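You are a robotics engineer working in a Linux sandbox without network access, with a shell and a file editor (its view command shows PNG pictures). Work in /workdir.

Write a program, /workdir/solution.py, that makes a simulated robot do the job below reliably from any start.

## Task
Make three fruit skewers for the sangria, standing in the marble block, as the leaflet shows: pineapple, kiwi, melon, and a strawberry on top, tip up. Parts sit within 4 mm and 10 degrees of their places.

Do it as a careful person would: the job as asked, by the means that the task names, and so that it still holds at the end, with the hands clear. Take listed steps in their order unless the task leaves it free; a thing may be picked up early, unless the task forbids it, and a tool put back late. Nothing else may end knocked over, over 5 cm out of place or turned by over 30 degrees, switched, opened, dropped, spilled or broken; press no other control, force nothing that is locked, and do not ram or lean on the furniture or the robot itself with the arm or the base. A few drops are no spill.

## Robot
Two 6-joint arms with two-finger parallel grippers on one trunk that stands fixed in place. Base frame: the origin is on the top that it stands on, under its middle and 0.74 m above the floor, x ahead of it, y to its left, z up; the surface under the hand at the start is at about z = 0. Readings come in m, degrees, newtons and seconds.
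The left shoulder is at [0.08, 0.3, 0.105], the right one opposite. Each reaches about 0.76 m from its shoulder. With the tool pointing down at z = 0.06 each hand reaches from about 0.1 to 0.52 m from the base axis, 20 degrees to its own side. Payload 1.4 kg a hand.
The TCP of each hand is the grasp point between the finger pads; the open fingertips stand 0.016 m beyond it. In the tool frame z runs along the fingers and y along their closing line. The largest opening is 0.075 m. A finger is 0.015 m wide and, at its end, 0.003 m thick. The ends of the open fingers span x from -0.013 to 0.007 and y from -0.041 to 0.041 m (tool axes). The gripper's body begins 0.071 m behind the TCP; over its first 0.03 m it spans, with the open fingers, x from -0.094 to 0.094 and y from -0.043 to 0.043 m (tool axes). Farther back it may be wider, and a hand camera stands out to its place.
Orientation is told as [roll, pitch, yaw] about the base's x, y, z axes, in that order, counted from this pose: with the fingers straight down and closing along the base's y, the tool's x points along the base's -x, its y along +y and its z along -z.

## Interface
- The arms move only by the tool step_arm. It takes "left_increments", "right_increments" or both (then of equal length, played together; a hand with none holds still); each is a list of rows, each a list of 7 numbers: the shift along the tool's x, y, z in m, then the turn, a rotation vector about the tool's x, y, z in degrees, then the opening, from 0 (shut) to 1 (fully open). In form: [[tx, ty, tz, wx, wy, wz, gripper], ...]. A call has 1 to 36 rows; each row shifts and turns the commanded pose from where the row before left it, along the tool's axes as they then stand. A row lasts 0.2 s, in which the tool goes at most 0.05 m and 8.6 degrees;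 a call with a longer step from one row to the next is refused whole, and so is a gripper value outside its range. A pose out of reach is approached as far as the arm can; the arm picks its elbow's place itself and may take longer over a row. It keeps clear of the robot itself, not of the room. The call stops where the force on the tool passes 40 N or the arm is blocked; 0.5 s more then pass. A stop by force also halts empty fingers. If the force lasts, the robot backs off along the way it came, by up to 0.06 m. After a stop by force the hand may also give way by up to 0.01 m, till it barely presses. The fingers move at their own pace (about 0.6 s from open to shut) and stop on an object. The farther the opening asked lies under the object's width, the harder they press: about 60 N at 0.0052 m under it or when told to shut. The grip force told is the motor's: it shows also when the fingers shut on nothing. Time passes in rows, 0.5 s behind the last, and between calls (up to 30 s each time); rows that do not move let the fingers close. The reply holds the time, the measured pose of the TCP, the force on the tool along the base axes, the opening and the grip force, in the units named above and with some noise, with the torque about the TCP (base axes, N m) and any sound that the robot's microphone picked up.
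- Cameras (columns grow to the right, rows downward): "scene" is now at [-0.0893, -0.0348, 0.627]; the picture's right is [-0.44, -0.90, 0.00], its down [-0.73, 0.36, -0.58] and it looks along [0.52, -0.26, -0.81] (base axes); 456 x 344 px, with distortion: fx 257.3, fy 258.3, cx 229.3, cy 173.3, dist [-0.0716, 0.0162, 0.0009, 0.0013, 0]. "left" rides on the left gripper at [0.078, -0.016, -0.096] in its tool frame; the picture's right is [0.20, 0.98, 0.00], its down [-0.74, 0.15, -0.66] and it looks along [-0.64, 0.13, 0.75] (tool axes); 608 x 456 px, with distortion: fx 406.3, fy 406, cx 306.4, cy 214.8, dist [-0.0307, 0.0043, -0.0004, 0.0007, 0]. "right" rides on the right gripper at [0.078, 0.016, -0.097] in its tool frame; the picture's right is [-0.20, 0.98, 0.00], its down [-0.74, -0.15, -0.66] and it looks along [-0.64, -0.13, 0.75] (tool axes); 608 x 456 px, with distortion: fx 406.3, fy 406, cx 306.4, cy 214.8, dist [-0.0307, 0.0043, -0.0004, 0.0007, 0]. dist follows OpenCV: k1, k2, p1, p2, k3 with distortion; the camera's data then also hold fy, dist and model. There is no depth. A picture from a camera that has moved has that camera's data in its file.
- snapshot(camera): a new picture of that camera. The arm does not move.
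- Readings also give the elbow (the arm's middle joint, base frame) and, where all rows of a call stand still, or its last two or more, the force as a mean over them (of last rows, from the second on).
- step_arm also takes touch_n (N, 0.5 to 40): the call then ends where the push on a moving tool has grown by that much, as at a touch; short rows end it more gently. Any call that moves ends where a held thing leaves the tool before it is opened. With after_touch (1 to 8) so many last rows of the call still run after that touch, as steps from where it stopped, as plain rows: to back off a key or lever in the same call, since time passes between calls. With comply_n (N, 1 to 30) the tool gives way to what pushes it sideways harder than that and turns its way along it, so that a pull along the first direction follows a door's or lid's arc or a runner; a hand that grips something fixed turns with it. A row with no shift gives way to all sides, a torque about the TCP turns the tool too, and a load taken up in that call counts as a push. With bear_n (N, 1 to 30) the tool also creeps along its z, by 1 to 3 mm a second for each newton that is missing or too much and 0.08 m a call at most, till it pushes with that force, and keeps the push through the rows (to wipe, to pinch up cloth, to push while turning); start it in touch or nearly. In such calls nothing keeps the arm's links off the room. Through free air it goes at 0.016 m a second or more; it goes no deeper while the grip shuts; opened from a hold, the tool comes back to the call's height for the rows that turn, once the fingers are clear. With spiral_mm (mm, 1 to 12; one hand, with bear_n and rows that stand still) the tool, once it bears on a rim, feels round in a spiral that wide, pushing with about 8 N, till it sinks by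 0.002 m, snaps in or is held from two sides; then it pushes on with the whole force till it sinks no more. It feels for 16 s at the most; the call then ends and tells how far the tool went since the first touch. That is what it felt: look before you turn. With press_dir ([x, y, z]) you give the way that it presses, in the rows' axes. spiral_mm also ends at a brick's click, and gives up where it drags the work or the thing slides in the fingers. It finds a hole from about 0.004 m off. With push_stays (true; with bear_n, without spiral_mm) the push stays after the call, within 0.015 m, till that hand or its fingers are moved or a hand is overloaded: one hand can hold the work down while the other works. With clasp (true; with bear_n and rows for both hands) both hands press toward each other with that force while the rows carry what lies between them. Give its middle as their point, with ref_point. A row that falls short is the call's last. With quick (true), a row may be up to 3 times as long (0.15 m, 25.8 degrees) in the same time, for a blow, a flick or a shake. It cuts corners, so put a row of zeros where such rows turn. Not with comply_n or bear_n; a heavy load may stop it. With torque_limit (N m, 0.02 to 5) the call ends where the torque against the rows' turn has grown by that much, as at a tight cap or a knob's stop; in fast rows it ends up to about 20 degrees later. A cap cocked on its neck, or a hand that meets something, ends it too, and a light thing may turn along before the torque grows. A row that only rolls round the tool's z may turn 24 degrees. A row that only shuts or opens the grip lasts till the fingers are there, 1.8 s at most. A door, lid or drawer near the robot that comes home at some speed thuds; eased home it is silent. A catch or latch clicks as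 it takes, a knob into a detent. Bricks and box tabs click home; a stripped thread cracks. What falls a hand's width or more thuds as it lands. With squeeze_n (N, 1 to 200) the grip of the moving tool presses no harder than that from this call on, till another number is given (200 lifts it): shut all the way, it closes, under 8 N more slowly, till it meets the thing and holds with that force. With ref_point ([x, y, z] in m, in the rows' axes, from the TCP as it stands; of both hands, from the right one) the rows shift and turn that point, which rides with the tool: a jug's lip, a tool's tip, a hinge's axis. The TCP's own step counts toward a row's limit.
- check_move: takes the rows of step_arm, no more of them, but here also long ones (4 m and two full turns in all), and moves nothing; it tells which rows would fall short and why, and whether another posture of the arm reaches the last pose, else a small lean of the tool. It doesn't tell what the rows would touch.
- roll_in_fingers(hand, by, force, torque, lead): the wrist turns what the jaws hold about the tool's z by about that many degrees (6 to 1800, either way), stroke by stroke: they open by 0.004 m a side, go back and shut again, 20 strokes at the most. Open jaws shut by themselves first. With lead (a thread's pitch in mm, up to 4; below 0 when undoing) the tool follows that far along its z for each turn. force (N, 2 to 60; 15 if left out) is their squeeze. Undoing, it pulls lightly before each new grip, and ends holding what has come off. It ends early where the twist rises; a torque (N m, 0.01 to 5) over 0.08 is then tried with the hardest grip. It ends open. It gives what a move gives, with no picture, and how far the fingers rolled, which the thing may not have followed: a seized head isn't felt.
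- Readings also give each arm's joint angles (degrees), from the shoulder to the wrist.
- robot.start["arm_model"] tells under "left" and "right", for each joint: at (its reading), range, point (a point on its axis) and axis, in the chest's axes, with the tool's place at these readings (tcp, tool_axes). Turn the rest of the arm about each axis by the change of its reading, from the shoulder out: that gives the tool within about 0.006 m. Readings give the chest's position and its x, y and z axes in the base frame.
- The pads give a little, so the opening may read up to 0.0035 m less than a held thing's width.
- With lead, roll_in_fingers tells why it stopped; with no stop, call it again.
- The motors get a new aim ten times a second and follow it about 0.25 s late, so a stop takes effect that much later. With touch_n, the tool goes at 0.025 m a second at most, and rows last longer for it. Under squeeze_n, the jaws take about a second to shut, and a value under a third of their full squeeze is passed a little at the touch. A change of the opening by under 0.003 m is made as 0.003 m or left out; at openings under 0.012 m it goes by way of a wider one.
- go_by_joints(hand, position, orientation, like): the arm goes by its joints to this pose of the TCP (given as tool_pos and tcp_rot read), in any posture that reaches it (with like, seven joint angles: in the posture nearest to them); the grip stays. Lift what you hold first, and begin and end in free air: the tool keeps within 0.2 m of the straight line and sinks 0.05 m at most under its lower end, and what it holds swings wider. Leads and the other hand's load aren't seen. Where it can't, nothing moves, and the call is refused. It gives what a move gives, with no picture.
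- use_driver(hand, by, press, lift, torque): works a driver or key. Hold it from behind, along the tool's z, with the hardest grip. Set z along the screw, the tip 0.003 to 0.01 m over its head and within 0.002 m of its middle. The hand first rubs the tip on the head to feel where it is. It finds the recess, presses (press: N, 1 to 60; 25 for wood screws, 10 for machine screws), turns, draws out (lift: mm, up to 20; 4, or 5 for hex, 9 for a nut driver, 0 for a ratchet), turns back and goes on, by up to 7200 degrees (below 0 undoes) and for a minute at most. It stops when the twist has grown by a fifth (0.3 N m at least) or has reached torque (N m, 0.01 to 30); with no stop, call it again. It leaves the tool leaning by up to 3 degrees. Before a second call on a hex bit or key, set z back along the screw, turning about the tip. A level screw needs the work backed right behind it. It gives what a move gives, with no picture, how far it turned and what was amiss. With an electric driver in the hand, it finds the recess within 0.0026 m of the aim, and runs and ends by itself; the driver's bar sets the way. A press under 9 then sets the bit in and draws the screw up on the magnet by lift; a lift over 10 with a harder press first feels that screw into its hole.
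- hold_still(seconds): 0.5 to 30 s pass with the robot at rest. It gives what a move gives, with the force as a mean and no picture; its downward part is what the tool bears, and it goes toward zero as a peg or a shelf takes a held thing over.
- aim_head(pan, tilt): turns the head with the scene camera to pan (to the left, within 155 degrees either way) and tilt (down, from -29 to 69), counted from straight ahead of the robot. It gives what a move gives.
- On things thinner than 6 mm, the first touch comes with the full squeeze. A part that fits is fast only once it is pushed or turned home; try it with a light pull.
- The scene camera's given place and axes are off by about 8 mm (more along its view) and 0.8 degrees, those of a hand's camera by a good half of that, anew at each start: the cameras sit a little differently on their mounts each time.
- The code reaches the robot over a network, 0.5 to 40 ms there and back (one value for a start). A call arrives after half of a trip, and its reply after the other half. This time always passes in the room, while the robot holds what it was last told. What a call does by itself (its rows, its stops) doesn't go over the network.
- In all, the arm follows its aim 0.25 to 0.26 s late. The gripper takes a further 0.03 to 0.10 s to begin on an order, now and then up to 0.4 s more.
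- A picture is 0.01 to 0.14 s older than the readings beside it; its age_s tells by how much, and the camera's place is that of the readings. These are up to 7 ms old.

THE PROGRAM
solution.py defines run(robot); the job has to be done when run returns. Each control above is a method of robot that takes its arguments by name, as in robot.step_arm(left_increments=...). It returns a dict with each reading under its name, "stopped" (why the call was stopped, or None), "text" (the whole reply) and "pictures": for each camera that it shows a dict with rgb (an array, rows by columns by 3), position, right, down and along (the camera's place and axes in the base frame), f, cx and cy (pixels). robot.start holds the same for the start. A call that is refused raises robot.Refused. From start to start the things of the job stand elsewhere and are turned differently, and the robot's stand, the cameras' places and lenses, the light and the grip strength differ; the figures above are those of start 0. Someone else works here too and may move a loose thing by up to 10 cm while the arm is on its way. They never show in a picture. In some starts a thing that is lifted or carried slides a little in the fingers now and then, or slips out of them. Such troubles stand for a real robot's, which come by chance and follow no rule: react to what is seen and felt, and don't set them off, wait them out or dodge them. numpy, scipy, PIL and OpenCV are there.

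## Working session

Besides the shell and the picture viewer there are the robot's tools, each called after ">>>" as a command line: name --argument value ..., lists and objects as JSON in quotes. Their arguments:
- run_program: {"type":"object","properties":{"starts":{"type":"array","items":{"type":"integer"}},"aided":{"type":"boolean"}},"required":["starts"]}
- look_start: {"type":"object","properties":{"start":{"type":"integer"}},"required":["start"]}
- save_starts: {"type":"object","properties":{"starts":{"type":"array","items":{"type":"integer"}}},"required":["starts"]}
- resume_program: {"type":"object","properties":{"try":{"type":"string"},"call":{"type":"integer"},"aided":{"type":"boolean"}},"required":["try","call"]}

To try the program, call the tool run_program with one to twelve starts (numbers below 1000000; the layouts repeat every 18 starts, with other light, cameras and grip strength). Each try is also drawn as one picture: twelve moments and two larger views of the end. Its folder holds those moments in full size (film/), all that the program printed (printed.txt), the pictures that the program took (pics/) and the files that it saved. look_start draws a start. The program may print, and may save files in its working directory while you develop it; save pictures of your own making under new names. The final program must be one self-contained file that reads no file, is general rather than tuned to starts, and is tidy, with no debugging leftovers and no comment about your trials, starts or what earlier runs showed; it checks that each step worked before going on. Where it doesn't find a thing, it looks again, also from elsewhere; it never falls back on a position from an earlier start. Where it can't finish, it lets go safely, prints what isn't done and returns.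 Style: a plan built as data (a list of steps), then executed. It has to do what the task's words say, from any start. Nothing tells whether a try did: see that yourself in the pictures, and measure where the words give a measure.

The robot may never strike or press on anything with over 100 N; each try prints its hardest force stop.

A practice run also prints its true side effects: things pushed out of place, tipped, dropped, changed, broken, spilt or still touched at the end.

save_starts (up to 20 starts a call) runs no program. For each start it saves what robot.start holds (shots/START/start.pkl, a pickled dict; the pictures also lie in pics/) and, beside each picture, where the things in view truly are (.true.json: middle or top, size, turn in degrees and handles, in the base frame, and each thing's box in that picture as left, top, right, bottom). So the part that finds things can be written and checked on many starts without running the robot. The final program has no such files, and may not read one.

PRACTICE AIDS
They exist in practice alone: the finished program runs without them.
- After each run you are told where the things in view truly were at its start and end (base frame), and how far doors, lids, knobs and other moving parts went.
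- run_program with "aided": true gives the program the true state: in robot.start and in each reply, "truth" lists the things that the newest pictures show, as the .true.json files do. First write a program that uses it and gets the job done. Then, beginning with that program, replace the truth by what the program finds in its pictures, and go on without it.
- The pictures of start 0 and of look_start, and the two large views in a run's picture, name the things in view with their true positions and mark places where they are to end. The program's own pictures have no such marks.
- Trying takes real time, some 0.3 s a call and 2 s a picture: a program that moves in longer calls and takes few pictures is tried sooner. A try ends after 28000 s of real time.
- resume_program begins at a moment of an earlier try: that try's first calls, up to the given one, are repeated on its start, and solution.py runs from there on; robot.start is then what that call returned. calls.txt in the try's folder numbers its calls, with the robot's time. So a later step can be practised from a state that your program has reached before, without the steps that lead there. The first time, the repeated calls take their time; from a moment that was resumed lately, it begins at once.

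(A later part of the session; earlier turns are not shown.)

>>> run_program --starts '[8]' --aided true

```text
start 8: the program ran to its end; ended at 533 s after 373 calls; force stops 0; side effects: sk kiwi is still touched; picture: runs/013_start8/film.png
truly, at the start (base frame, m): marble skewer block middle [0.266, -0.315, 0.016], turned -47.0 degrees; skewer middle [0.444, -0.277, 0.086], turned -78.0 degrees; pineapple chunk middle [0.314, -0.057, 0.015], turned 103.0 degrees; kiwi round middle [0.269, -0.511, 0.013], turned 87.0 degrees; melon ball middle [0.465, -0.116, 0.017], turned 69.0 degrees; hulled strawberry middle [0.278, -0.586, 0.021], turned 53.0 degrees; skewer middle [0.454, -0.331, 0.086], turned -77.0 degrees; pineapple chunk middle [0.322, -0.132, 0.015], turned 35.0 degrees; kiwi round middle [0.341, -0.503, 0.013], turned 19.0 degrees; melon ball middle [0.385, -0.049, 0.017], turned 1.0 degrees; hulled strawberry middle [0.349, -0.578, 0.021], turned -15.0 degrees; skewer middle [0.466, -0.385, 0.086], turned -78.0 degrees; pineapple chunk middle [0.198, -0.519, 0.015], turned -32.0 degrees; kiwi round middle [0.457, -0.041, 0.013], turned -50.0 degrees; melon ball middle [0.206, -0.595, 0.017], turned -66.0 degrees; hulled strawberry middle [0.394, -0.124, 0.021], turned -84.0 degrees
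truly, at the end (base frame, m): marble skewer block middle [0.266, -0.315, 0.016], turned -47.0 degrees; skewer middle [0.318, -0.37, 0.09], turned -94.0 degrees; pineapple chunk middle [0.214, -0.26, 0.068], turned 135.0 degrees; kiwi round middle [0.266, -0.315, 0.085], turned 119.0 degrees; melon ball middle [0.465, -0.116, 0.017], turned 69.0 degrees; hulled strawberry middle [0.278, -0.586, 0.021], turned 53.0 degrees; skewer middle [0.214, -0.261, 0.09], turned -69.0 degrees; pineapple chunk middle [0.319, -0.37, 0.067], turned -48.0 degrees; kiwi round middle [0.209, -0.258, 0.195], turned 24.0 degrees; melon ball middle [0.385, -0.049, 0.017], turned 1.0 degrees; hulled strawberry middle [0.349, -0.578, 0.021], turned -15.0 degrees; skewer middle [0.266, -0.315, 0.09], turned -117.0 degrees; pineapple chunk middle [0.266, -0.316, 0.067], turned 41.0 degrees; kiwi round middle [0.318, -0.37, 0.085], turned -78.0 degrees; melon ball middle [0.206, -0.595, 0.017], turned -66.0 degrees; hulled strawberry middle [0.394, -0.124, 0.021], turned -84.0 degrees
[134] skewer 3: the skewer does not come to rest over its place
[151] skewer 3: the skewer does not come to rest over its place
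[196] pineapple 2: the fingers missed the pineapple
[199] pineapple 2: the pineapple is not where it was thought to be
[325] kiwi 3: the kiwi did not go on
[338] kiwi 3: the kiwi did not go on
[349] kiwi 3: the kiwi did not go on
[361] kiwi 3: the kiwi did not go on
[373] kiwi 3: the kiwi did not go on
[373] Not done: kiwi 3
```

```bash
cd /workdir; head -95 runs/013_start8/log.txt | cut -c1-190; tail -1 runs/013_start8/log.txt
```

```text
2   move r 1 legs to [-60.  -0.  99.  81.  90. -59.] [ 152. -532.  149.] off [ 0.2 -1.   0.7] F [0.4, -3.7, 1.8]
3   move r 1 legs to [-128.   22.   57.   72.   90.    0.] [-201. -636.  225.] off [ 0.7  1.3 -1.9] F [4.1, 3.6, -4.6]
5   move l 1 legs to [ 0.  6. 93. 82. 90.  1.] [310. 298. 148.] off [-0.3 -1.1  2.4] F [3.8, 0.1, 1.6]
6   move l 1 legs to [-128.   22.   57.   72.   90.    0.] [-200.  634.  225.] off [-0.6  0.2 -2.1] F [4.4, -3.4, -4.7]
8 survey [ 266.6 -308. ] [ 454.2 -324.6]
9   move r 1 legs to [ 14. -34. 119.  86.  94.  24.] [ 164. -266.  162.] off [ 0.1 -0.8  0.1] F [0.9, -1.0, 1.6]
10   look r ha 0.91/129 c3 | bl 1.00/284 c2 | sk 0.83/85 c4 | sk 0.82/78 c3 | sk 0.90/81 c5 | ho 0.95/122 c3 |
11   move r 2 legs to [-34. -28. 119.  83.  72. -69.] [ 193. -376.  146.] off [0.2 0.6 0.2] F [0.9, 1.4, 2.0]
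12   look r ha 0.81/114 c0 | bl 0.99/342 c2 | sk hid| sk hid| sk 0.85/99 c27 X| ho 0.95/100 c4 |
13   move r 1 legs to [-13. -16. 110.  85.  88. -86.] [ 241. -379.  159.] off [ 0.3 -0.1 -0.2] F [-2.1, -0.7, -2.6]
14   look r ha 0.94/133 c1 | bl 0.99/338 c3 | sk 0.83/110 c27 X| sk 0.87/13 c13 | ho 0.96/129 c2 |
15   move r 2 legs to [ 36. -43. 126.  80. 110.  58.] [ 164. -253.  147.] off [ 1.2  0.9 -1.8] F [1.7, -1.0, 2.6]
16   look r ha 0.84/119 c0 | bl 1.00/233 c1 | sk 0.90/103 c7 | sk 0.84/89 c3 | ho 0.93/102 c3 | sk 0.84/83 c2 |
17   move r 2 legs to [ 38. -31. 124.  82. 110.  87.] [ 179. -227.  131.] off [-0.3  0.9 -0.2] F [-0.6, 3.9, 2.3]
18   look r ha 0.82/116 c1 | bl 0.99/286 c1 | sk 0.79/23 c2 | sk hid| ho 0.97/88 c2 | sk 0.85/92 c25 X|
19   move r 1 legs to [  8. -10. 109.  80.  94.  99.] [ 282. -238.  142.] off [-1.   0.2 -0.3] F [-3.2, 0.6, -2.9]
20   look r ha 0.93/131 c0 | bl 0.99/352 c3 | ho 0.98/132 c7 |
21   move r 1 legs to [-2. -9. 96. 75. 90.  6.] [ 306. -306.  196.] off [0.4 0.1 0.6] F [-1.8, 1.8, -2.6]
22   look r sk 0.86/120 c19 | sk 0.74/99 c13 | sk 0.88/113 c6 | bl 1.00/37 c1 | ho 0.98/172 c10 |
23   move r 1 legs to [ 46. -18. 114.  64.  89.   6.] [ 212. -135.  149.] off [0.2 1.6 1. ] F [1.9, 0.4, 1.6]
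24   look r bl hid|
24   discover pi 0.97/72 p0.9 c0 | pi 1.00/66 p1.0 c0 | ki 0.87/46 p1.0 c1 | me 0.98/47 p0.7 c1 | me 1.00/36 p0.6 c0 | st 0.98/54 p0.8 c0 | [('pi', [314.0, -131.0]), ('pi', [305.0, -56.0]), 
25   move r 1 legs to [-42. -38. 123.  77.  96.  25.] [ 150. -384.  151.] off [0.1 0.1 0.4] F [0.6, -0.8, 1.6]
26   look r bl 0.98/52 c2 |
26   discover pi 1.00/62 p0.7 c0 | ki 0.97/62 p0.6 c0 | me 0.98/44 p0.4 c0 | st 0.84/42 p0.6 c1 | [('pi', [192.0, -519.0]), ('ki', [263.0, -511.0]), ('me', [201.0, -595.0]), ('st', [272.0, -
27   move r 1 legs to [-30. -25. 120.  64.  91.   8.] [ 230. -396.  142.] off [ 0.5 -0.4  1. ] F [-2.6, 0.2, -2.5]
28   look r bl 1.00/59 c4 | pi 1.00/88 p0.7 c0 | ki 0.97/74 p0.7 c0 | me 0.98/59 p0.4 c0 | st 0.90/53 p0.6 c0 |
28   discover ki 0.97/64 p0.6 c0 | st 0.83/44 p0.6 c0 | [('ki', [335.0, -502.0]), ('st', [343.0, -576.0])]
28 choose skewer hole 2 right at [ 434. -276.    6.] tilt 1 t=85s
30   move r 2 legs to [ 2. 15. 91. 64. 89.  4.] [ 388. -283.  108.] off [-0.2  0.3 -0.4] F [3.4, 0.6, 2.6]
31   look r sk 0.89/185 c26 sk? 0.87/180 c12 | bl hid| sk 0.79/33 c10 | sk 0.84/155 c76 X| ho 0.98/240 c14 |
32   move r 1 legs to [ 1. 18. 87. 68. 88.  3.] [ 393. -287.  106.] off [-0.  -0.5  0.6] F [-5.6, 1.2, -2.1]
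33   look r sk 0.91/185 c10 | bl hid| sk 0.81/21 c2 | sk 0.88/157 c66 X| ho 0.99/237 c7 |
34   move r 1 legs to [ 2. 30. 69. 73. 89.  4.] [ 442. -279.  108.] off [ 0.6  0.9 -2.1] F [-5.4, -1.3, -4.1]
35 settle 1 calls, left [-0.3  0.4 -0.2]
37 shut 3.1 mm 20.0 N
38   move r 1 legs to [ 2. 31. 62. 80. 88.  4.] [ 442. -277.  140.] off [ 0.1  0.6 -1.9] F [-6.7, -0.4, -4.2]
39   move r 1 legs to [-17.  -6. 103.  68.  88.   1.] [ 306. -370.  151.] off [0.6 0.4 2.3] F [2.9, 0.0, 0.2]
40   look r sk 0.87/206 c15 | bl 1.00/50 c3 | sk 0.79/133 c68 X| ki 1.00/62 p0.8 c1 | sk 0.79/49 c6 | ki 0.95/78 p0.8 c1 |
49 settle 9 calls, left [ 0.4 -0.1 -0.2]
50   look r sk 0.88/203 c2 | bl 1.00/44 c0 | sk 0.81/142 c73 X| ki 0.99/67 p0.9 c0 | sk 0.79/26 c1 | ki 0.96/80 p0.8 c0 |
51   move r 1 legs to [-16.   2. 102.  68.  90.   2.] [ 315. -370.  125.] off [ 0.3 -0.4 -0.4] F [-3.4, 0.0, -1.4]
52   look r sk 0.81/176 c0 | bl 1.00/43 c2 | sk 0.84/137 c80 X| ki 0.97/57 p0.9 c4 | sk 0.82/14 c0 | ki 0.98/83 p0.8 c1 |
53   move r 1 legs to [-16.   2. 105.  65.  89.   2.] [ 315. -370.  112.] off [ 0.7 -0.1 -0.3] F [-0.2, -1.4, 1.7]
55   move r 1 legs to [-16.   8.  90.  74.  89.   2.] [ 341. -377.  147.] off [ 0.4 -0.3 -0.1] F [-4.9, 0.6, -2.3]
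56   move r 2 legs to [-33. -29. 121.  72.  73. -44.] [ 210. -377.  143.] off [ 0.4 -0.   0.9] F [1.8, -1.1, 2.3]
57   look r sk 0.92/162 c1 | bl 1.00/217 c2 | ki 0.96/75 p0.7 c2 | ki 1.00/79 p0.9 c1 | sk 0.51/63 c18 X| sk hid|
57 choose skewer hole 1 right at [ 458. -383.    6.] tilt 3 t=135s
59   move r 2 legs to [-21.  21.  82.  64.  75. -34.] [ 420. -417.  108.] off [ 1.5  0.5 -2.2] F [0.5, 1.5, 2.0]
60   look r sk 0.85/114 c106 sk? 0.76/95 c13 | bl hid| sk 0.24/48 c6 X| ho 0.99/285 c3 |
61   move r 1 legs to [-18.  15.  91.  58.  78. -32.] [ 413. -402.  104.] off [0.8 0.  2.8] F [4.3, -2.6, 2.4]
62   look r sk 0.88/197 c10 | bl hid| sk 0.35/49 c13 X| ho 0.99/290 c3 |
63   move r 1 legs to [-14.  23.  80.  58.  78. -28.] [ 458. -385.  108.] off [ 0.6  0.3 -2. ] F [-7.2, 1.2, -3.0]
67 settle 4 calls, left [ 0.1 -0.1 -0.4]
69 shut 2.8 mm 58.1 N
70   move r 1 legs to [-14.  23.  73.  66.  78. -28.] [ 458. -384.  139.] off [ 0.   0.1 -1.9] F [-6.0, 1.7, -3.7]
71   move r 1 legs to [ -3. -28. 120.  64.  96.  21.] [ 254. -314.  151.] off [0.3 0.3 1.3] F [2.0, -1.0, 2.6]
72   look r sk 0.93/186 c0 | bl 1.00/54 c1 | sk 0.92/109 c1 | sk 0.84/110 c11 | ki 0.98/79 p0.8 c2 | ki 0.97/63 p0.7 c0 |
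84 settle 12 calls, left [ 0.2 -0.  -1.2]
85   look r sk 0.89/174 c0 | bl 0.99/72 c2 | sk 0.94/101 c1 | sk 0.84/101 c2 | ki 0.99/80 p0.9 c0 | ho 0.95/169 c3 |
86   move r 1 legs to [ -4. -26. 125.  60.  96.  20.] [ 257. -315.  124.] off [ 0.8  0.1 -0.6] F [-0.2, 0.4, 0.7]
87   look r sk 0.92/164 c4 | bl 1.00/80 c1 | sk 0.91/86 c0 | sk 0.78/87 c2 | ki 0.99/81 p0.8 c0 | ho 0.96/161 c2 |
88   move r 1 legs to [ -3. -26. 128.  57.  96.  20.] [ 257. -315.  109.] off [ 0.9 -0.8  0.9] F [2.2, -2.0, 3.3]
90   move r 1 legs to [  1. -33. 125.  67.  97.  24.] [ 225. -303.  137.] off [-0.7  0.5  1. ] F [0.7, -2.5, -3.0]
91   move r 1 legs to [ 21. -45. 128.  76. 103.  39.] [ 171. -270.  138.] off [-0.1  0.7 -0.8] F [2.2, -4.2, 2.4]
92   look r sk 0.92/163 c1 | bl 1.00/213 c2 | sk 1.00/14 c1 | pi 1.00/51 p1.0 c5 | st 0.92/35 p0.8 c1 | ki 0.98/63 p0.5 c5 |
92 choose skewer hole 0 right at [ 443. -330.    6.] tilt 2 t=190s
94   move r 2 legs to [-4. 15. 90. 63. 91. 15.] [ 401. -318.  108.] off [ 1.4  0.6 -1.4] F [-5.1, -0.4, -2.3]
95   look r sk 0.90/196 c51 sk? 0.89/192 c17 | bl hid| ho 0.99/290 c13 |
96   move r 1 legs to [-6. 27. 74. 67. 90. 13.] [ 451. -331.  109.] off [-0.4  0.1 -2.5] F [-5.2, 0.6, -1.9]
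106 settle 10 calls, left [-0.2 -0.4 -0.9]
108 shut 2.8 mm 19.3 N
109   move r 1 legs to [-6. 28. 66. 74. 91. 13.] [ 451. -332.  141.] off [ 0.1  0.4 -2.6] F [-5.7, 0.5, -2.7]
110   move r 1 legs to [ 18. -31. 119.  78. 103.  50.] [ 205. -258.  155.] off [-1.6  0.  -0.7] F [3.7, -1.9, 3.3]
111   look r sk 0.87/198 c13 | bl 0.99/151 c2 | sk 0.89/55 c2 | sk 0.78/18 c0 | pi 0.98/65 p0.8 c2 | ki 0.98/58 p0.6 c0 |
123 settle 12 calls, left [-0.2  0.7 -0.8]
124   look r sk 0.88/199 c1 | bl 1.00/189 c0 | sk 0.77/23 c0 | sk hid| pi 0.98/64 p0.8 c0 | ho 0.99/136 c3 |
130 settle 6 calls, left [ 0.   0.3 -0.4]
131   look r sk 0.89/199 c1 | bl 1.00/191 c0 | sk 0.71/22 c0 | sk hid| pi 1.00/65 p0.8 c0 | ho 0.99/136 c2 |
131 settle 0 calls, left [-0.1  0.3 -0.3]
132   look r sk 0.89/200 c0 | bl 1.00/191 c0 | sk 0.71/22 c0 | sk hid| pi 1.00/65 p0.8 c0 | ho 0.99/136 c2 |
132 settle 0 calls, left [-0.1  0.3 -0.3]
133   look r sk 0.89/199 c0 | bl 1.00/191 c0 | sk 0.71/22 c0 | sk hid| pi 1.00/65 p0.8 c0 | ho 0.99/136 c2 |
133 settle 0 calls, left [-0.1  0.3 -0.3]
134   look r sk 0.89/200 c0 | bl 1.00/190 c0 | sk 0.71/22 c0 | sk hid| pi 0.98/64 p0.8 c0 | ho 0.99/136 c2 |
134 PRINT skewer 3: the skewer does not come to rest over its place
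135   move r 1 legs to [ 12. -26. 117.  77.  94.  26.] [ 211. -261.  153.] off [-0.2  0.9 -0.1] F [-0.6, 1.5, -2.7]
136   look r sk 0.86/197 c3 | bl 1.00/192 c4 | sk 0.91/132 c1 | sk 0.94/129 c1 | pi 0.97/78 p1.0 c3 | st 0.94/61 p0.8 c0 |
146 settle 10 calls, left [ 0.2 -0.  -0.1]
147   look r sk 0.85/194 c1 | bl 0.99/206 c2 | sk 0.93/124 c0 | sk 0.92/113 c0 | pi 0.98/80 p0.9 c0 | st 0.97/66 p0.8 c0 |
147 settle 0 calls, left [-0.  -0.  -0.2]
148   look r sk 0.86/195 c1 | bl 0.99/206 c2 | sk 0.93/124 c0 | sk 0.93/114 c0 | pi 0.98/80 p0.9 c0 | st 0.97/66 p0.8 c0 |
148 settle 0 calls, left [-0.1 -0.  -0.2]
149   look r sk 0.85/193 c1 | bl 0.99/206 c1 | sk 0.93/124 c0 | sk 0.93/115 c0 | pi 0.98/80 p0.9 c0 | st 0.97/66 p0.8 c0 |
149 settle 0 calls, left [-0.1 -0.  -0.2]
373 cpu 53.400850775 real 846.8186566829681
```

```bash
cd /workdir; awk '$1>=160 && $1<=340' runs/013_start8/log.txt | grep -v 'move r' | sed 's/ p[01]\.[0-9]//g' | cut -c1-130
```

```text
160   look r sk 0.85/177 c4 | bl 1.00/203 c3 | sk 0.91/112 c1 | sk 0.94/111 c0 | pi 0.96/77 c1 | st 0.94/64 c0 |
165   look r sk 0.92/179 c1 | bl 0.98/191 c6 | sk hid| sk 0.81/22 c0 | pi 0.98/61 c9 | pi 1.00/43 c6 |
165 choose pineapple hole 2 right at [ 315. -131.    5.] tilt 2 t=299s
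168   look r bl hid| pi 0.98/97 c9 | pi 0.92/81 c3 | st 1.00/72 c2 | me 0.97/37 c1 | me 0.84/26 c1 |
170 settle 1 calls, left [ 0.2  0.5 -0.2]
172 shut 27.6 mm 7.7 N
175   look r pi 0.78/83 c0 | sk 0.76/65 c3 | bl 1.00/106 c1 | sk 0.88/153 c0 | ho 1.00/210 c0 | ki 0.98/46 c0 | ki hid|
177   look r pi 0.79/77 c1 | sk 0.99/92 c5 | bl hid| ki 0.96/73 c1 | ki 0.97/66 c2 | pi 1.00/55 c1 | st 0.95/53 c0 |
179 settle 2 calls, left [-0.2 -0.3  0.2]
180   look r pi 0.76/81 c1 | sk 0.98/91 c0 | bl hid| ki 0.97/74 c0 | ki 0.99/67 c0 | pi 0.98/58 c0 | st 0.93/52 c0 |
182   look r pi 0.82/87 c1 | sk 1.00/94 c3 | bl hid| ki 0.99/76 c0 | ki 0.96/65 c0 | pi 0.98/45 c0 | st 0.91/52 c0 |
187   look r sk 0.90/97 c4 | bl 1.00/156 c7 | pi 1.00/64 c1 | sk 0.93/170 c1 | sk 0.84/103 c3 | ho 0.99/196 c9 | ki 0.89/31 c1 |
187 choose pineapple hole 1 right at [305. -56.   5.] tilt 3 t=363s
190   look r bl hid| pi 0.99/96 c0 | me 1.00/60 c0 | st 0.93/55 c1 | ki 0.88/45 c0 | me hid|
192 settle 1 calls, left [-0.6  1.7  0.3]
194 shut 0.0 mm 0.2 N
196 PRINT pineapple 2: the fingers missed the pineapple
196 choose pineapple hole 1 right at [306. -56.   5.] tilt 3 t=382s
199   look r bl hid| pi 0.00/0 c0 pi? 0.09/8 c24 pi? 0.34/30 c60 X| me 1.00/61 c2 | st 0.71/41 c0 | ki 0.92/46 c0 | me hid|
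199 PRINT pineapple 2: the pineapple is not where it was thought to be
199 choose pineapple hole 1 right at [ 192. -519.    5.] tilt 3 t=386s
203   look r bl hid| pi 1.00/98 c2 | ki 1.00/78 c2 | me 0.97/57 c0 X| st 0.88/56 c1 | ki 0.97/70 c1 |
204 settle 0 calls, left [ 0.2 -0.3 -0.1]
206 shut 28.2 mm 2.6 N
209   look r pi 0.89/84 c0 | sk 0.91/124 c3 | bl 0.99/253 c4 | sk 0.84/174 c0 | sk 0.88/83 c12 | pi 0.99/71 c0 | ho 0.89/129 c6 |
211   look r pi 0.90/87 c3 | sk 0.96/91 c6 | bl hid| sk 0.93/111 c1 | ho 0.99/232 c5 | st 0.94/48 c0 | me 1.00/43 c2 |
223 settle 12 calls, left [-0.   0.7  0.2]
224   look r pi 0.94/90 c0 | sk 0.96/92 c3 | bl hid| sk 0.93/124 c9 | ho 0.98/234 c5 | st 0.88/45 c1 | me 0.91/39 c1 |
226   look r pi 0.89/85 c0 | sk 1.00/94 c4 | bl hid| sk 0.90/123 c2 | pi 0.98/55 c2 | ho 0.98/229 c4 | st 0.88/45 c1 |
231   look r sk 0.92/125 c4 | bl 0.99/270 c4 | pi 0.96/67 c1 | sk 0.87/141 c14 | sk 0.85/40 c2 | pi 1.00/58 c2 | ho 0.92/110 c5 |
233   look r bl hid| st 0.90/54 c1 | me 1.00/47 c1 | me 0.93/43 c1 | ki hid|
233   discover pi 1.00/67 c0 | [('pi', [336.0, -116.0])]
233 choose pineapple hole 0 right at [ 336. -116.    5.] tilt 3 t=471s
236   look r bl hid| pi 0.99/95 c3 | st 0.94/59 c5 | me 1.00/69 c1 | me 0.93/41 c1 | ki 0.83/35 c1 |
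240 settle 3 calls, left [-0.1  0.4 -0.6]
242 shut 28.2 mm 3.9 N
245   look r pi 0.89/87 c0 | sk 0.91/125 c7 | bl 0.83/180 c3 | sk 0.91/49 c5 | pi 0.94/59 c1 | sk 0.98/79 c13 | pi 0.94/50 c3 |
247   look r pi 0.92/97 c3 | sk 0.96/91 c3 | bl hid| sk 0.83/97 c5 | ho 0.99/139 c3 | st 0.94/31 c1 | me 0.94/34 c0 |
250 settle 3 calls, left [-0.1 -0.  -0.3]
251   look r pi 0.91/96 c1 | sk 0.95/89 c3 | bl 1.00/17 c0 | sk 0.88/114 c8 | ho 0.99/136 c5 | st hid| me 0.87/27 c1 |
253   look r pi 0.81/79 c19 | sk 1.00/93 c2 | bl 0.95/20 c1 | sk 0.84/118 c4 | ho 0.98/138 c4 | st hid| me 0.95/21 c1 |
258   look r sk 0.82/124 c15 | bl 0.99/248 c19 | pi 0.94/72 c1 | sk 0.87/61 c1 | pi 0.99/75 c4 | sk 0.87/135 c5 | pi 0.94/73 c4 |
258 choose kiwi hole 2 right at [449. -39.   5.] tilt 2 t=535s
261   look r bl hid| ki 0.99/107 c11 | me 1.00/84 c2 |
263 settle 1 calls, left [ 0.4  0.3 -0.5]
265 shut 38.4 mm 2.5 N
269   look r ki 0.96/103 c0 | sk 0.84/43 c2 | bl 0.99/85 c1 | sk 0.80/103 c0 | pi 0.99/82 c0 | pi 0.97/33 c3 | ki 0.98/84 c1 |
271   look r ki 0.98/105 c0 | sk 0.99/89 c3 | bl hid| ki 0.99/69 c3 | ho 1.00/223 c1 | st 0.97/63 c1 |
273 settle 2 calls, left [-0.2  0.3 -0.1]
274   look r ki 1.00/107 c0 | sk 0.91/82 c1 | bl hid| ki 0.99/80 c0 | ho 1.00/232 c3 | st 0.97/62 c1 |
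276   look r ki 0.99/106 c0 | sk 0.97/87 c2 | bl hid| ki 0.95/78 c1 | ho 1.00/245 c8 | st 0.98/65 c1 |
281   look r sk 0.91/96 c4 | bl 0.99/126 c2 | ki 0.97/64 c4 | pi 0.87/34 c2 | sk 0.91/85 c0 | pi 0.95/73 c0 | pi 0.91/30 c5 |
281 choose kiwi hole 1 right at [ 263. -510.    5.] tilt 3 t=602s
284   look r bl hid| ki 0.96/101 c4 | me 1.00/80 c0 | ki 1.00/79 c4 | st 1.00/68 c0 | st 0.91/58 c1 |
285 settle 0 calls, left [-0.5 -0.4 -0.1]
287 shut 37.2 mm 4.9 N
290   look r ki 0.98/101 c3 | sk 0.91/100 c3 | bl 1.00/222 c5 | sk 0.96/167 c17 | pi 0.98/89 c4 | pi 1.00/34 c1 | sk 0.93/28 c3 |
292   look r ki 0.95/97 c2 | sk 0.97/89 c1 | bl 0.95/21 c0 | sk 0.92/88 c1 | ki 0.93/76 c4 | pi 0.97/33 c4 | ki 0.97/74 c0 |
297 settle 5 calls, left [0.2 0.  0.9]
298   look r ki 0.93/95 c0 | sk 0.98/89 c0 | bl 1.00/37 c0 | sk 0.91/78 c1 | ki 0.93/76 c2 | pi 0.97/34 c3 | ki 0.96/73 c0 |
300   look r ki 0.92/95 c0 | sk 0.98/90 c3 | bl 1.00/38 c0 | sk 0.91/69 c0 | ki 0.95/78 c0 | pi 0.94/34 c2 | ki 0.99/75 c0 |
305   look r sk 0.85/90 c12 | bl 0.98/194 c2 | ki 0.99/75 c0 | sk 0.86/99 c10 | pi 0.98/80 c2 | pi 0.97/34 c0 | sk 0.89/17 c0 |
305 choose kiwi hole 0 right at [ 334. -502.    5.] tilt 3 t=665s
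308   look r bl hid| ki 1.00/105 c2 | st 0.96/87 c0 | st 0.94/80 c0 |
310 settle 1 calls, left [ 0.1 -0.5 -0.2]
312 shut 36.9 mm 12.4 N
316   look r ki 0.76/78 c6 | sk 0.71/69 c9 | bl 0.15/31 c8 bl? 0.19/37 c2 bl? 0.08/11 c46 X| pi 0.11/3 c3 X| sk 0.44/16 c2 X| ki 0
318   look r ki 0.79/81 c1 | sk 0.84/69 c6 | bl 0.99/260 c8 | pi 0.98/54 c1 | sk 0.84/36 c0 | ki 1.00/61 c0 | pi 0.94/34 c0 |
320   look r ki 0.79/81 c0 | sk 0.94/83 c2 | bl 0.97/72 c0 | sk 0.93/87 c2 | ki 0.89/74 c0 | pi 0.91/31 c0 | sk 0.92/77 c2 |
321 settle 1 calls, left [ 0.1 -0.2  0.9]
322   look r ki 0.85/87 c4 | sk 0.93/83 c1 | bl 0.98/88 c0 | sk 0.93/87 c1 | ki 0.92/76 c0 | pi 1.00/34 c0 | sk 0.92/76 c3 |
324   look r ki 0.78/80 c1 | sk 0.98/87 c8 | bl 0.94/68 c1 | sk 0.96/99 c0 | ki 0.94/81 c0 | pi 0.97/36 c0 | sk 0.91/80 c2 |
325 PRINT kiwi 3: the kiwi did not go on
327   look r ki 0.82/84 c6 | sk 0.87/73 c1 | bl 0.98/183 c4 | pi 0.97/30 c4 | sk hid| ki 0.96/24 c3 | pi 0.95/18 c0 |
329   look r ki 0.79/81 c1 | sk 0.93/81 c5 | bl 0.96/76 c2 | sk 0.96/88 c4 | ki 0.90/76 c1 | pi 0.97/33 c1 | sk 0.91/74 c5 |
334 settle 5 calls, left [-0.2 -0.2 -0.8]
335   look r ki 0.84/87 c2 | sk 0.92/81 c1 | bl 0.98/87 c0 | sk 0.95/87 c1 | ki 0.92/76 c0 | pi 0.97/33 c1 | sk 0.94/78 c2 |
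337   look r ki 0.81/83 c1 | sk 0.94/83 c35 sk? 0.97/85 c3 | bl 0.99/75 c3 | sk 0.92/92 c2 | ki 0.95/83 c0 | pi 0.97/35 c0 | sk 0.
338 PRINT kiwi 3: the kiwi did not go on
340   look r ki 0.82/84 c1 | sk 0.90/74 c19 | bl 0.99/186 c3 | pi 0.95/40 c5 | sk hid| ki 0.87/13 c1 | pi 0.93/14 c1 |
```

```bash
cd /workdir && wc -l dev/src/* && cat dev/src/00_head.py dev/src/10_belief.py dev/src/20_shapes.py
```

```text
  116 dev/src/00_head.py
   82 dev/src/10_belief.py
  106 dev/src/20_shapes.py
  201 dev/src/30_vision.py
   52 dev/src/35_topview.py
  278 dev/src/40_arm.py
   87 dev/src/50_space.py
  259 dev/src/60_scene.py
  256 dev/src/70_job.py
 1437 total
"""Three fruit skewers, standing in the marble block.

The arms are soft and their readings are a few degrees off, so everything rests on the cameras:
  Belief   one Kalman filter over the arms' errors, the cameras' mounts and the poses of all things
  Picture  finds the outline of a known shape and hands what it measured to the belief
  Arm      kinematics, and moves that allow for the joints' friction
  Space    clearances and collision-free routes
  Job      the plan (a list of steps) and the skills that carry each step out and check it
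Lengths are in metres and angles in radians, unless MM or DEG says otherwise.
"""
from collections import namedtuple
from functools import lru_cache
from itertools import cycle, product

import cv2
import numpy as np
from scipy.optimize import linear_sum_assignment
from scipy.spatial import ConvexHull
from scipy.spatial.distance import cdist
from scipy.spatial.transform import Rotation

MM, DEG = 1e-3, np.pi / 180
UP = np.array([0.0, 0.0, 1.0])
norm = np.linalg.norm


class Trouble(Exception):
    """A step did not work; it may be tried again from the state that is left."""


class NoWay(Trouble):
    """An arm cannot get to a pose."""


class Blocked(Trouble):
    """A step cannot be begun."""


class Unseen(Trouble):
    """A thing is not where it was thought to be."""

    def __init__(self, thing):
        super().__init__(f'the {thing.shape.name} is not where it was thought to be')
        self.thing = thing


# ---------------------------------------------------------------- geometry

def rigid(matrix, shift):
    """Pose(s) from rotation matrices and positions."""
    shift = np.asarray(shift, float)
    out = np.zeros(np.broadcast_shapes(matrix.shape[:-2], shift.shape[:-1]) + (4, 4))
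    out[..., :3, :3], out[..., :3, 3], out[..., 3, 3] = matrix, shift, 1
    return out


def pose(shift=(0, 0, 0), turn=(0.0, 0.0, 0.0)):
    """Pose(s) from positions and rotation vectors."""
    return rigid(Rotation.from_rotvec(turn).as_matrix(), shift)


def inverse(T):
    back = np.swapaxes(T[..., :3, :3], -1, -2)
    return rigid(back, -(back @ T[..., :3, 3:])[..., 0])


def carry(T, points):
    """Points of a frame, seen from outside it."""
    return np.asarray(points, float) @ np.swapaxes(T[..., :3, :3], -1, -2) + (
        T[..., None, :3, 3] if T.ndim > 2 else T[:3, 3])


def rotation_vector(R):
    axis = (R - np.swapaxes(R, -1, -2))[..., (2, 0, 1), (1, 2, 0)] + 1e-14
    sine = norm(axis, axis=-1, keepdims=True)
    return axis / sine * np.arctan2(sine, np.trace(R, axis1=-2, axis2=-1)[..., None] - 1)


def change(A, B):
    """Shift and rotation vector that lead from A to B, in A's axes."""
    step = inverse(A) @ B
    return np.concatenate([step[..., :3, 3], rotation_vector(step[..., :3, :3])], -1)


def adjoint(T):
    """Turns a small (shift, turn) in T's axes into one in the outer axes."""
    R = T[:3, :3]
    return np.block([[R, np.cross(T[:3, 3], R.T).T], [np.zeros((3, 3)), R]])


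def square_up(columns):
    left, _, right = np.linalg.svd(np.array(columns, float).T)
    return left @ right


def pointing(yaw, tilt):
    """Tool axes with the fingers leaning from straight down toward the heading yaw."""
    angles = np.stack(np.broadcast_arrays(yaw, -np.asarray(tilt)), -1)
    return Rotation.from_euler('ZY', angles).as_matrix() @ np.diag([-1.0, 1.0, -1.0])


def heading(vector):
    return np.arctan2(vector[..., 1], vector[..., 0])


def wrap(angle, period=2 * np.pi):
    return (angle + period / 2) % period - period / 2


def lean(T):
    return np.arccos(np.clip(T[2, 2], -1, 1))


def spread(x, y, z, roll, pitch, yaw):
    """Standard deviations given in mm and degrees."""
    return np.array([x * MM, y * MM, z * MM, roll * DEG, pitch * DEG, yaw * DEG])


# ---------------------------------------------------------------- belief

class Belief:
    """Joint covariance of all members; each member keeps its own mean and owns six numbers."""

    def __init__(self):
        self.members, self.cov = [], np.zeros((0, 0))

    def admit(self, member):
        self.members.append(member)
        self.cov = np.pad(self.cov, (0, 6))
        return slice(len(self.cov) - 6, len(self.cov))

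    def update(self, jacobian, information, error):
        """Take in that jacobian @ state was measured as error, with the given information matrix."""
        across = self.cov @ jacobian.T
        gain = across @ np.linalg.solve(np.eye(len(error)) + information @ jacobian @ across, information)
        self.cov -= gain @ across.T
        self.cov = (self.cov + self.cov.T) / 2
        step = gain @ error
        for member in self.members:
            member.correct(step[member.slot])


class Unknown:
    """Six uncertain numbers."""

    def __init__(self, belief, value, sigma):
        self.belief, self.slot, self.value = belief, belief.admit(self), value
        self.forget(sigma)

    def forget(self, sigma=None):
        """Keep the mean, but be no surer of it than sigma (or than when it was last set)."""
        self.sigma = self.sigma if sigma is None else sigma
        self.belief.cov[self.slot] = self.belief.cov[:, self.slot] = 0
        self.loosen(self.sigma)

    def loosen(self, sigma):
        self.belief.cov[self.slot, self.slot] += np.diag(sigma ** 2)

    def correct(self, step):
        self.value = self.value + step


class Frame(Unknown):
    """An uncertain pose (value) that rides on a parent, or stands in the room."""

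    def __init__(self, belief, value, sigma, parent=None):
        super().__init__(belief, value, sigma)
        self.parent = parent

    def correct(self, step):
        if step.any():
            self.value = self.value @ pose(step[:3], step[3:])

    @property
    def pose(self):
        return self.parent.pose @ self.value if self.parent else self.value

    def twists(self):
        """How the pose moves in the room for each number of the belief."""
        out = self.parent.twists() if self.parent else np.zeros((6, len(self.belief.cov)))
        out[:, self.slot] += adjoint(self.pose)
        return out

    def seen_from(self, other):
        """Jacobian of the pose relative to another frame, in this frame's axes."""
        return adjoint(inverse(self.pose)) @ (self.twists() - other.twists())

    def put(self, value, sigma, parent=None):
        self.value, self.parent = value, parent
        self.forget(sigma)

    def hang(self, parent):
        """Ride on another parent from now on, and keep all that is known."""
        place, twists = self.pose, self.twists() - (parent.twists() if parent else 0)
        mapping = np.eye(len(self.belief.cov))
        mapping[self.slot] = adjoint(inverse(place)) @ twists
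        self.belief.cov = mapping @ self.belief.cov @ mapping.T
        self.value, self.parent = inverse(parent.pose) @ place if parent else place, parent


# ---------------------------------------------------------------- shapes

class Solid:
    """A convex body."""

    def __init__(self, points):
        self.points = np.asarray(points, float)
        self.planes = np.unique(ConvexHull(self.points).equations.round(5), axis=0)
        self.centre = (self.points.min(0) + self.points.max(0)) / 2
        self.radius = norm(self.points - self.centre, axis=1).max()

    def distance(self, points):
        """Lower bound of the points' distance from the body, negative inside."""
        return (points @ self.planes[:, :3].T + self.planes[:, 3]).max(-1)

    def hides(self, eye, points, margin):
        """Which points lie behind or inside the body, grown by margin."""
        near = self.planes[:, :3] @ eye + self.planes[:, 3] - margin
        slope = (points - eye) @ self.planes[:, :3].T
        crossing = -near / np.where(slope == 0, 1e-12, slope)
        enter = np.where(slope < 0, crossing, 0).max(1)
        return enter < np.where(slope >= 0, crossing, 1).min(1).clip(max=1)


def lathe(profile, at=(0, 0), flat=0, sides=48):
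    """Points of rings (height, radius in mm) round a vertical axis; flat makes them rounded squares."""
    angle = (np.arange(sides) + 0.5) * 2 * np.pi / sides
    ring = np.stack([np.cos(angle), np.sin(angle)], 1)
    return np.vstack([np.c_[at + radius * ring + flat * np.sign(ring), np.full(sides, height)]
                      for height, radius in profile]) * MM


def box(xs, ys, zs):
    return np.array(list(product(xs, ys, zs)), float) * MM


# solids hide what lies behind them; drawn are convex point clouds whose outlines show in pictures;
# balls (x, y, z, radius) stand for the shape when routes are planned.
Shape = namedtuple('Shape', 'name solids drawn balls height width round')


def fruit_shape(name, profile, flat=0):
    height, width = profile[-1][0], 2 * (flat + max(radius for _, radius in profile))
    bores = [lathe([(level, BORE / 2)]) for level in (0, height)]
    balls = [[*point, 9 * MM] for point in lathe([(height / 2, width / 2 - 7)], sides=8)]
    balls += [[0, 0, (height - 9) * MM, 10 * MM]]
    return Shape(name, [Solid(lathe(profile, flat=flat, sides=12))], [lathe(profile, flat=flat)] + bores,
                 np.array(balls), height * MM, width * MM, not flat)


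def stand_shape(name, length, width, height, holes, bore):
    xs, ys = (-length / 2, length / 2), (-width / 2, width / 2)
    drawn = [box(xs, ys, [height])] + [lathe([(height, bore / 2)], at=(x, 0)) for x in holes]
    grid = box(np.linspace(10 - length / 2, length / 2 - 10, 11),
               np.linspace(10 - width / 2, width / 2 - 10, round(width / 19)), [height - 14])
    return Shape(name, [Solid(box(xs, ys, (0, height)))], drawn, np.c_[grid, np.full(len(grid), 16 * MM)],
                 height * MM, width * MM, False)


def skewer_shape():
    parts = [[(0, 5.2), (3, 6.8), (46, 6.8)], [(45.1, 10.9), (48.1, 10.9)], [(48, 1.93), (152, 1.93), (160, 0.8)]]
    balls = [[0, 0, z, 2.5] for z in range(53, 159, 7)] + [[0, 0, 44, 11.5], [0, 0, 28, 8], [0, 0, 10, 8]]
    return Shape('skewer', [Solid(lathe(part, sides=12)) for part in parts], [lathe(part) for part in parts],
                 np.array(balls) * MM, 160 * MM, 3.6 * MM, True)


@lru_cache(maxsize=256)
def hand_shape(opening):
    """Fingers (opening in mm) and palm, in the tool's axes; the fingertips are drawn."""
    levels = [(15.1, -6.2, 0, 2.9), (-10.4, -27.8, 0.6, 7.2), (-55, -68, 3.7, 26), (-71, -94, 4, 29)]
    tips, solids = [], [box((-94, 12), (-50, 50), (-71, -101)), box((-6, 10), (-66, 66), (-64, -71))]
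    for side in (1, -1):
        cuts = [box((back, 6), side * (opening / 2 + np.array(faces)), [z]) for z, back, *faces in levels]
        solids += [np.vstack(cuts[:2]), np.vstack(cuts[1:])]
        tips.append(np.vstack([*cuts[:2], (cuts[1] + cuts[2]).mean(0) / 2]))
    return Shape('hand', [Solid(points) for points in solids], tips, None, 0.05, 0, False)


BORE = 7.2
HOLES, SLOTS = (-75, 0, 75), (-55, 0, 55)
BLOCK = stand_shape('block', 220.3, 76.2, 32, HOLES, 14.8)
HOLDER = stand_shape('holder', 169.3, 55.4, 26.1, SLOTS, 17.1)
SKEWER = skewer_shape()
PINEAPPLE = fruit_shape('pineapple', [(0, 4.7), (0.8, 5.5), (18.1, 5.5), (18.9, 4.7)], flat=8.95)
KIWI = fruit_shape('kiwi', [(0, 19.1), (0.65, 19.7), (15.35, 19.7), (16, 19.1)])
MELON = fruit_shape('melon', [(0, 9.3), (5, 13.1), (11.4, 14.4), (17.8, 13.1), (22.8, 9.3)])
STRAWBERRY = fruit_shape('strawberry', [(0, 11), (4, 14.9), (10, 16.3), (16, 15.2), (22, 13.4), (28, 10.3), (32.2, 6.5)])
FRUITS = (PINEAPPLE, KIWI, MELON, STRAWBERRY)
PLATE_FLOOR, SLOT_FLOOR, HOLE_FLOOR, COLLAR = 5 * MM, 6 * MM, 10 * MM, 48 * MM


class Thing(Frame):
    """A frame with a shape; its origin is the middle of its underside."""

    def __init__(self, belief, shape, value, sigma, parent=None):
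        super().__init__(belief, value, sigma, parent)
        self.shape = shape

    def point(self, height):
        return carry(self.pose, height * UP)

    @property
    def balls(self):
        return np.c_[carry(self.pose, self.shape.balls[:, :3]), self.shape.balls[:, 3]]
```

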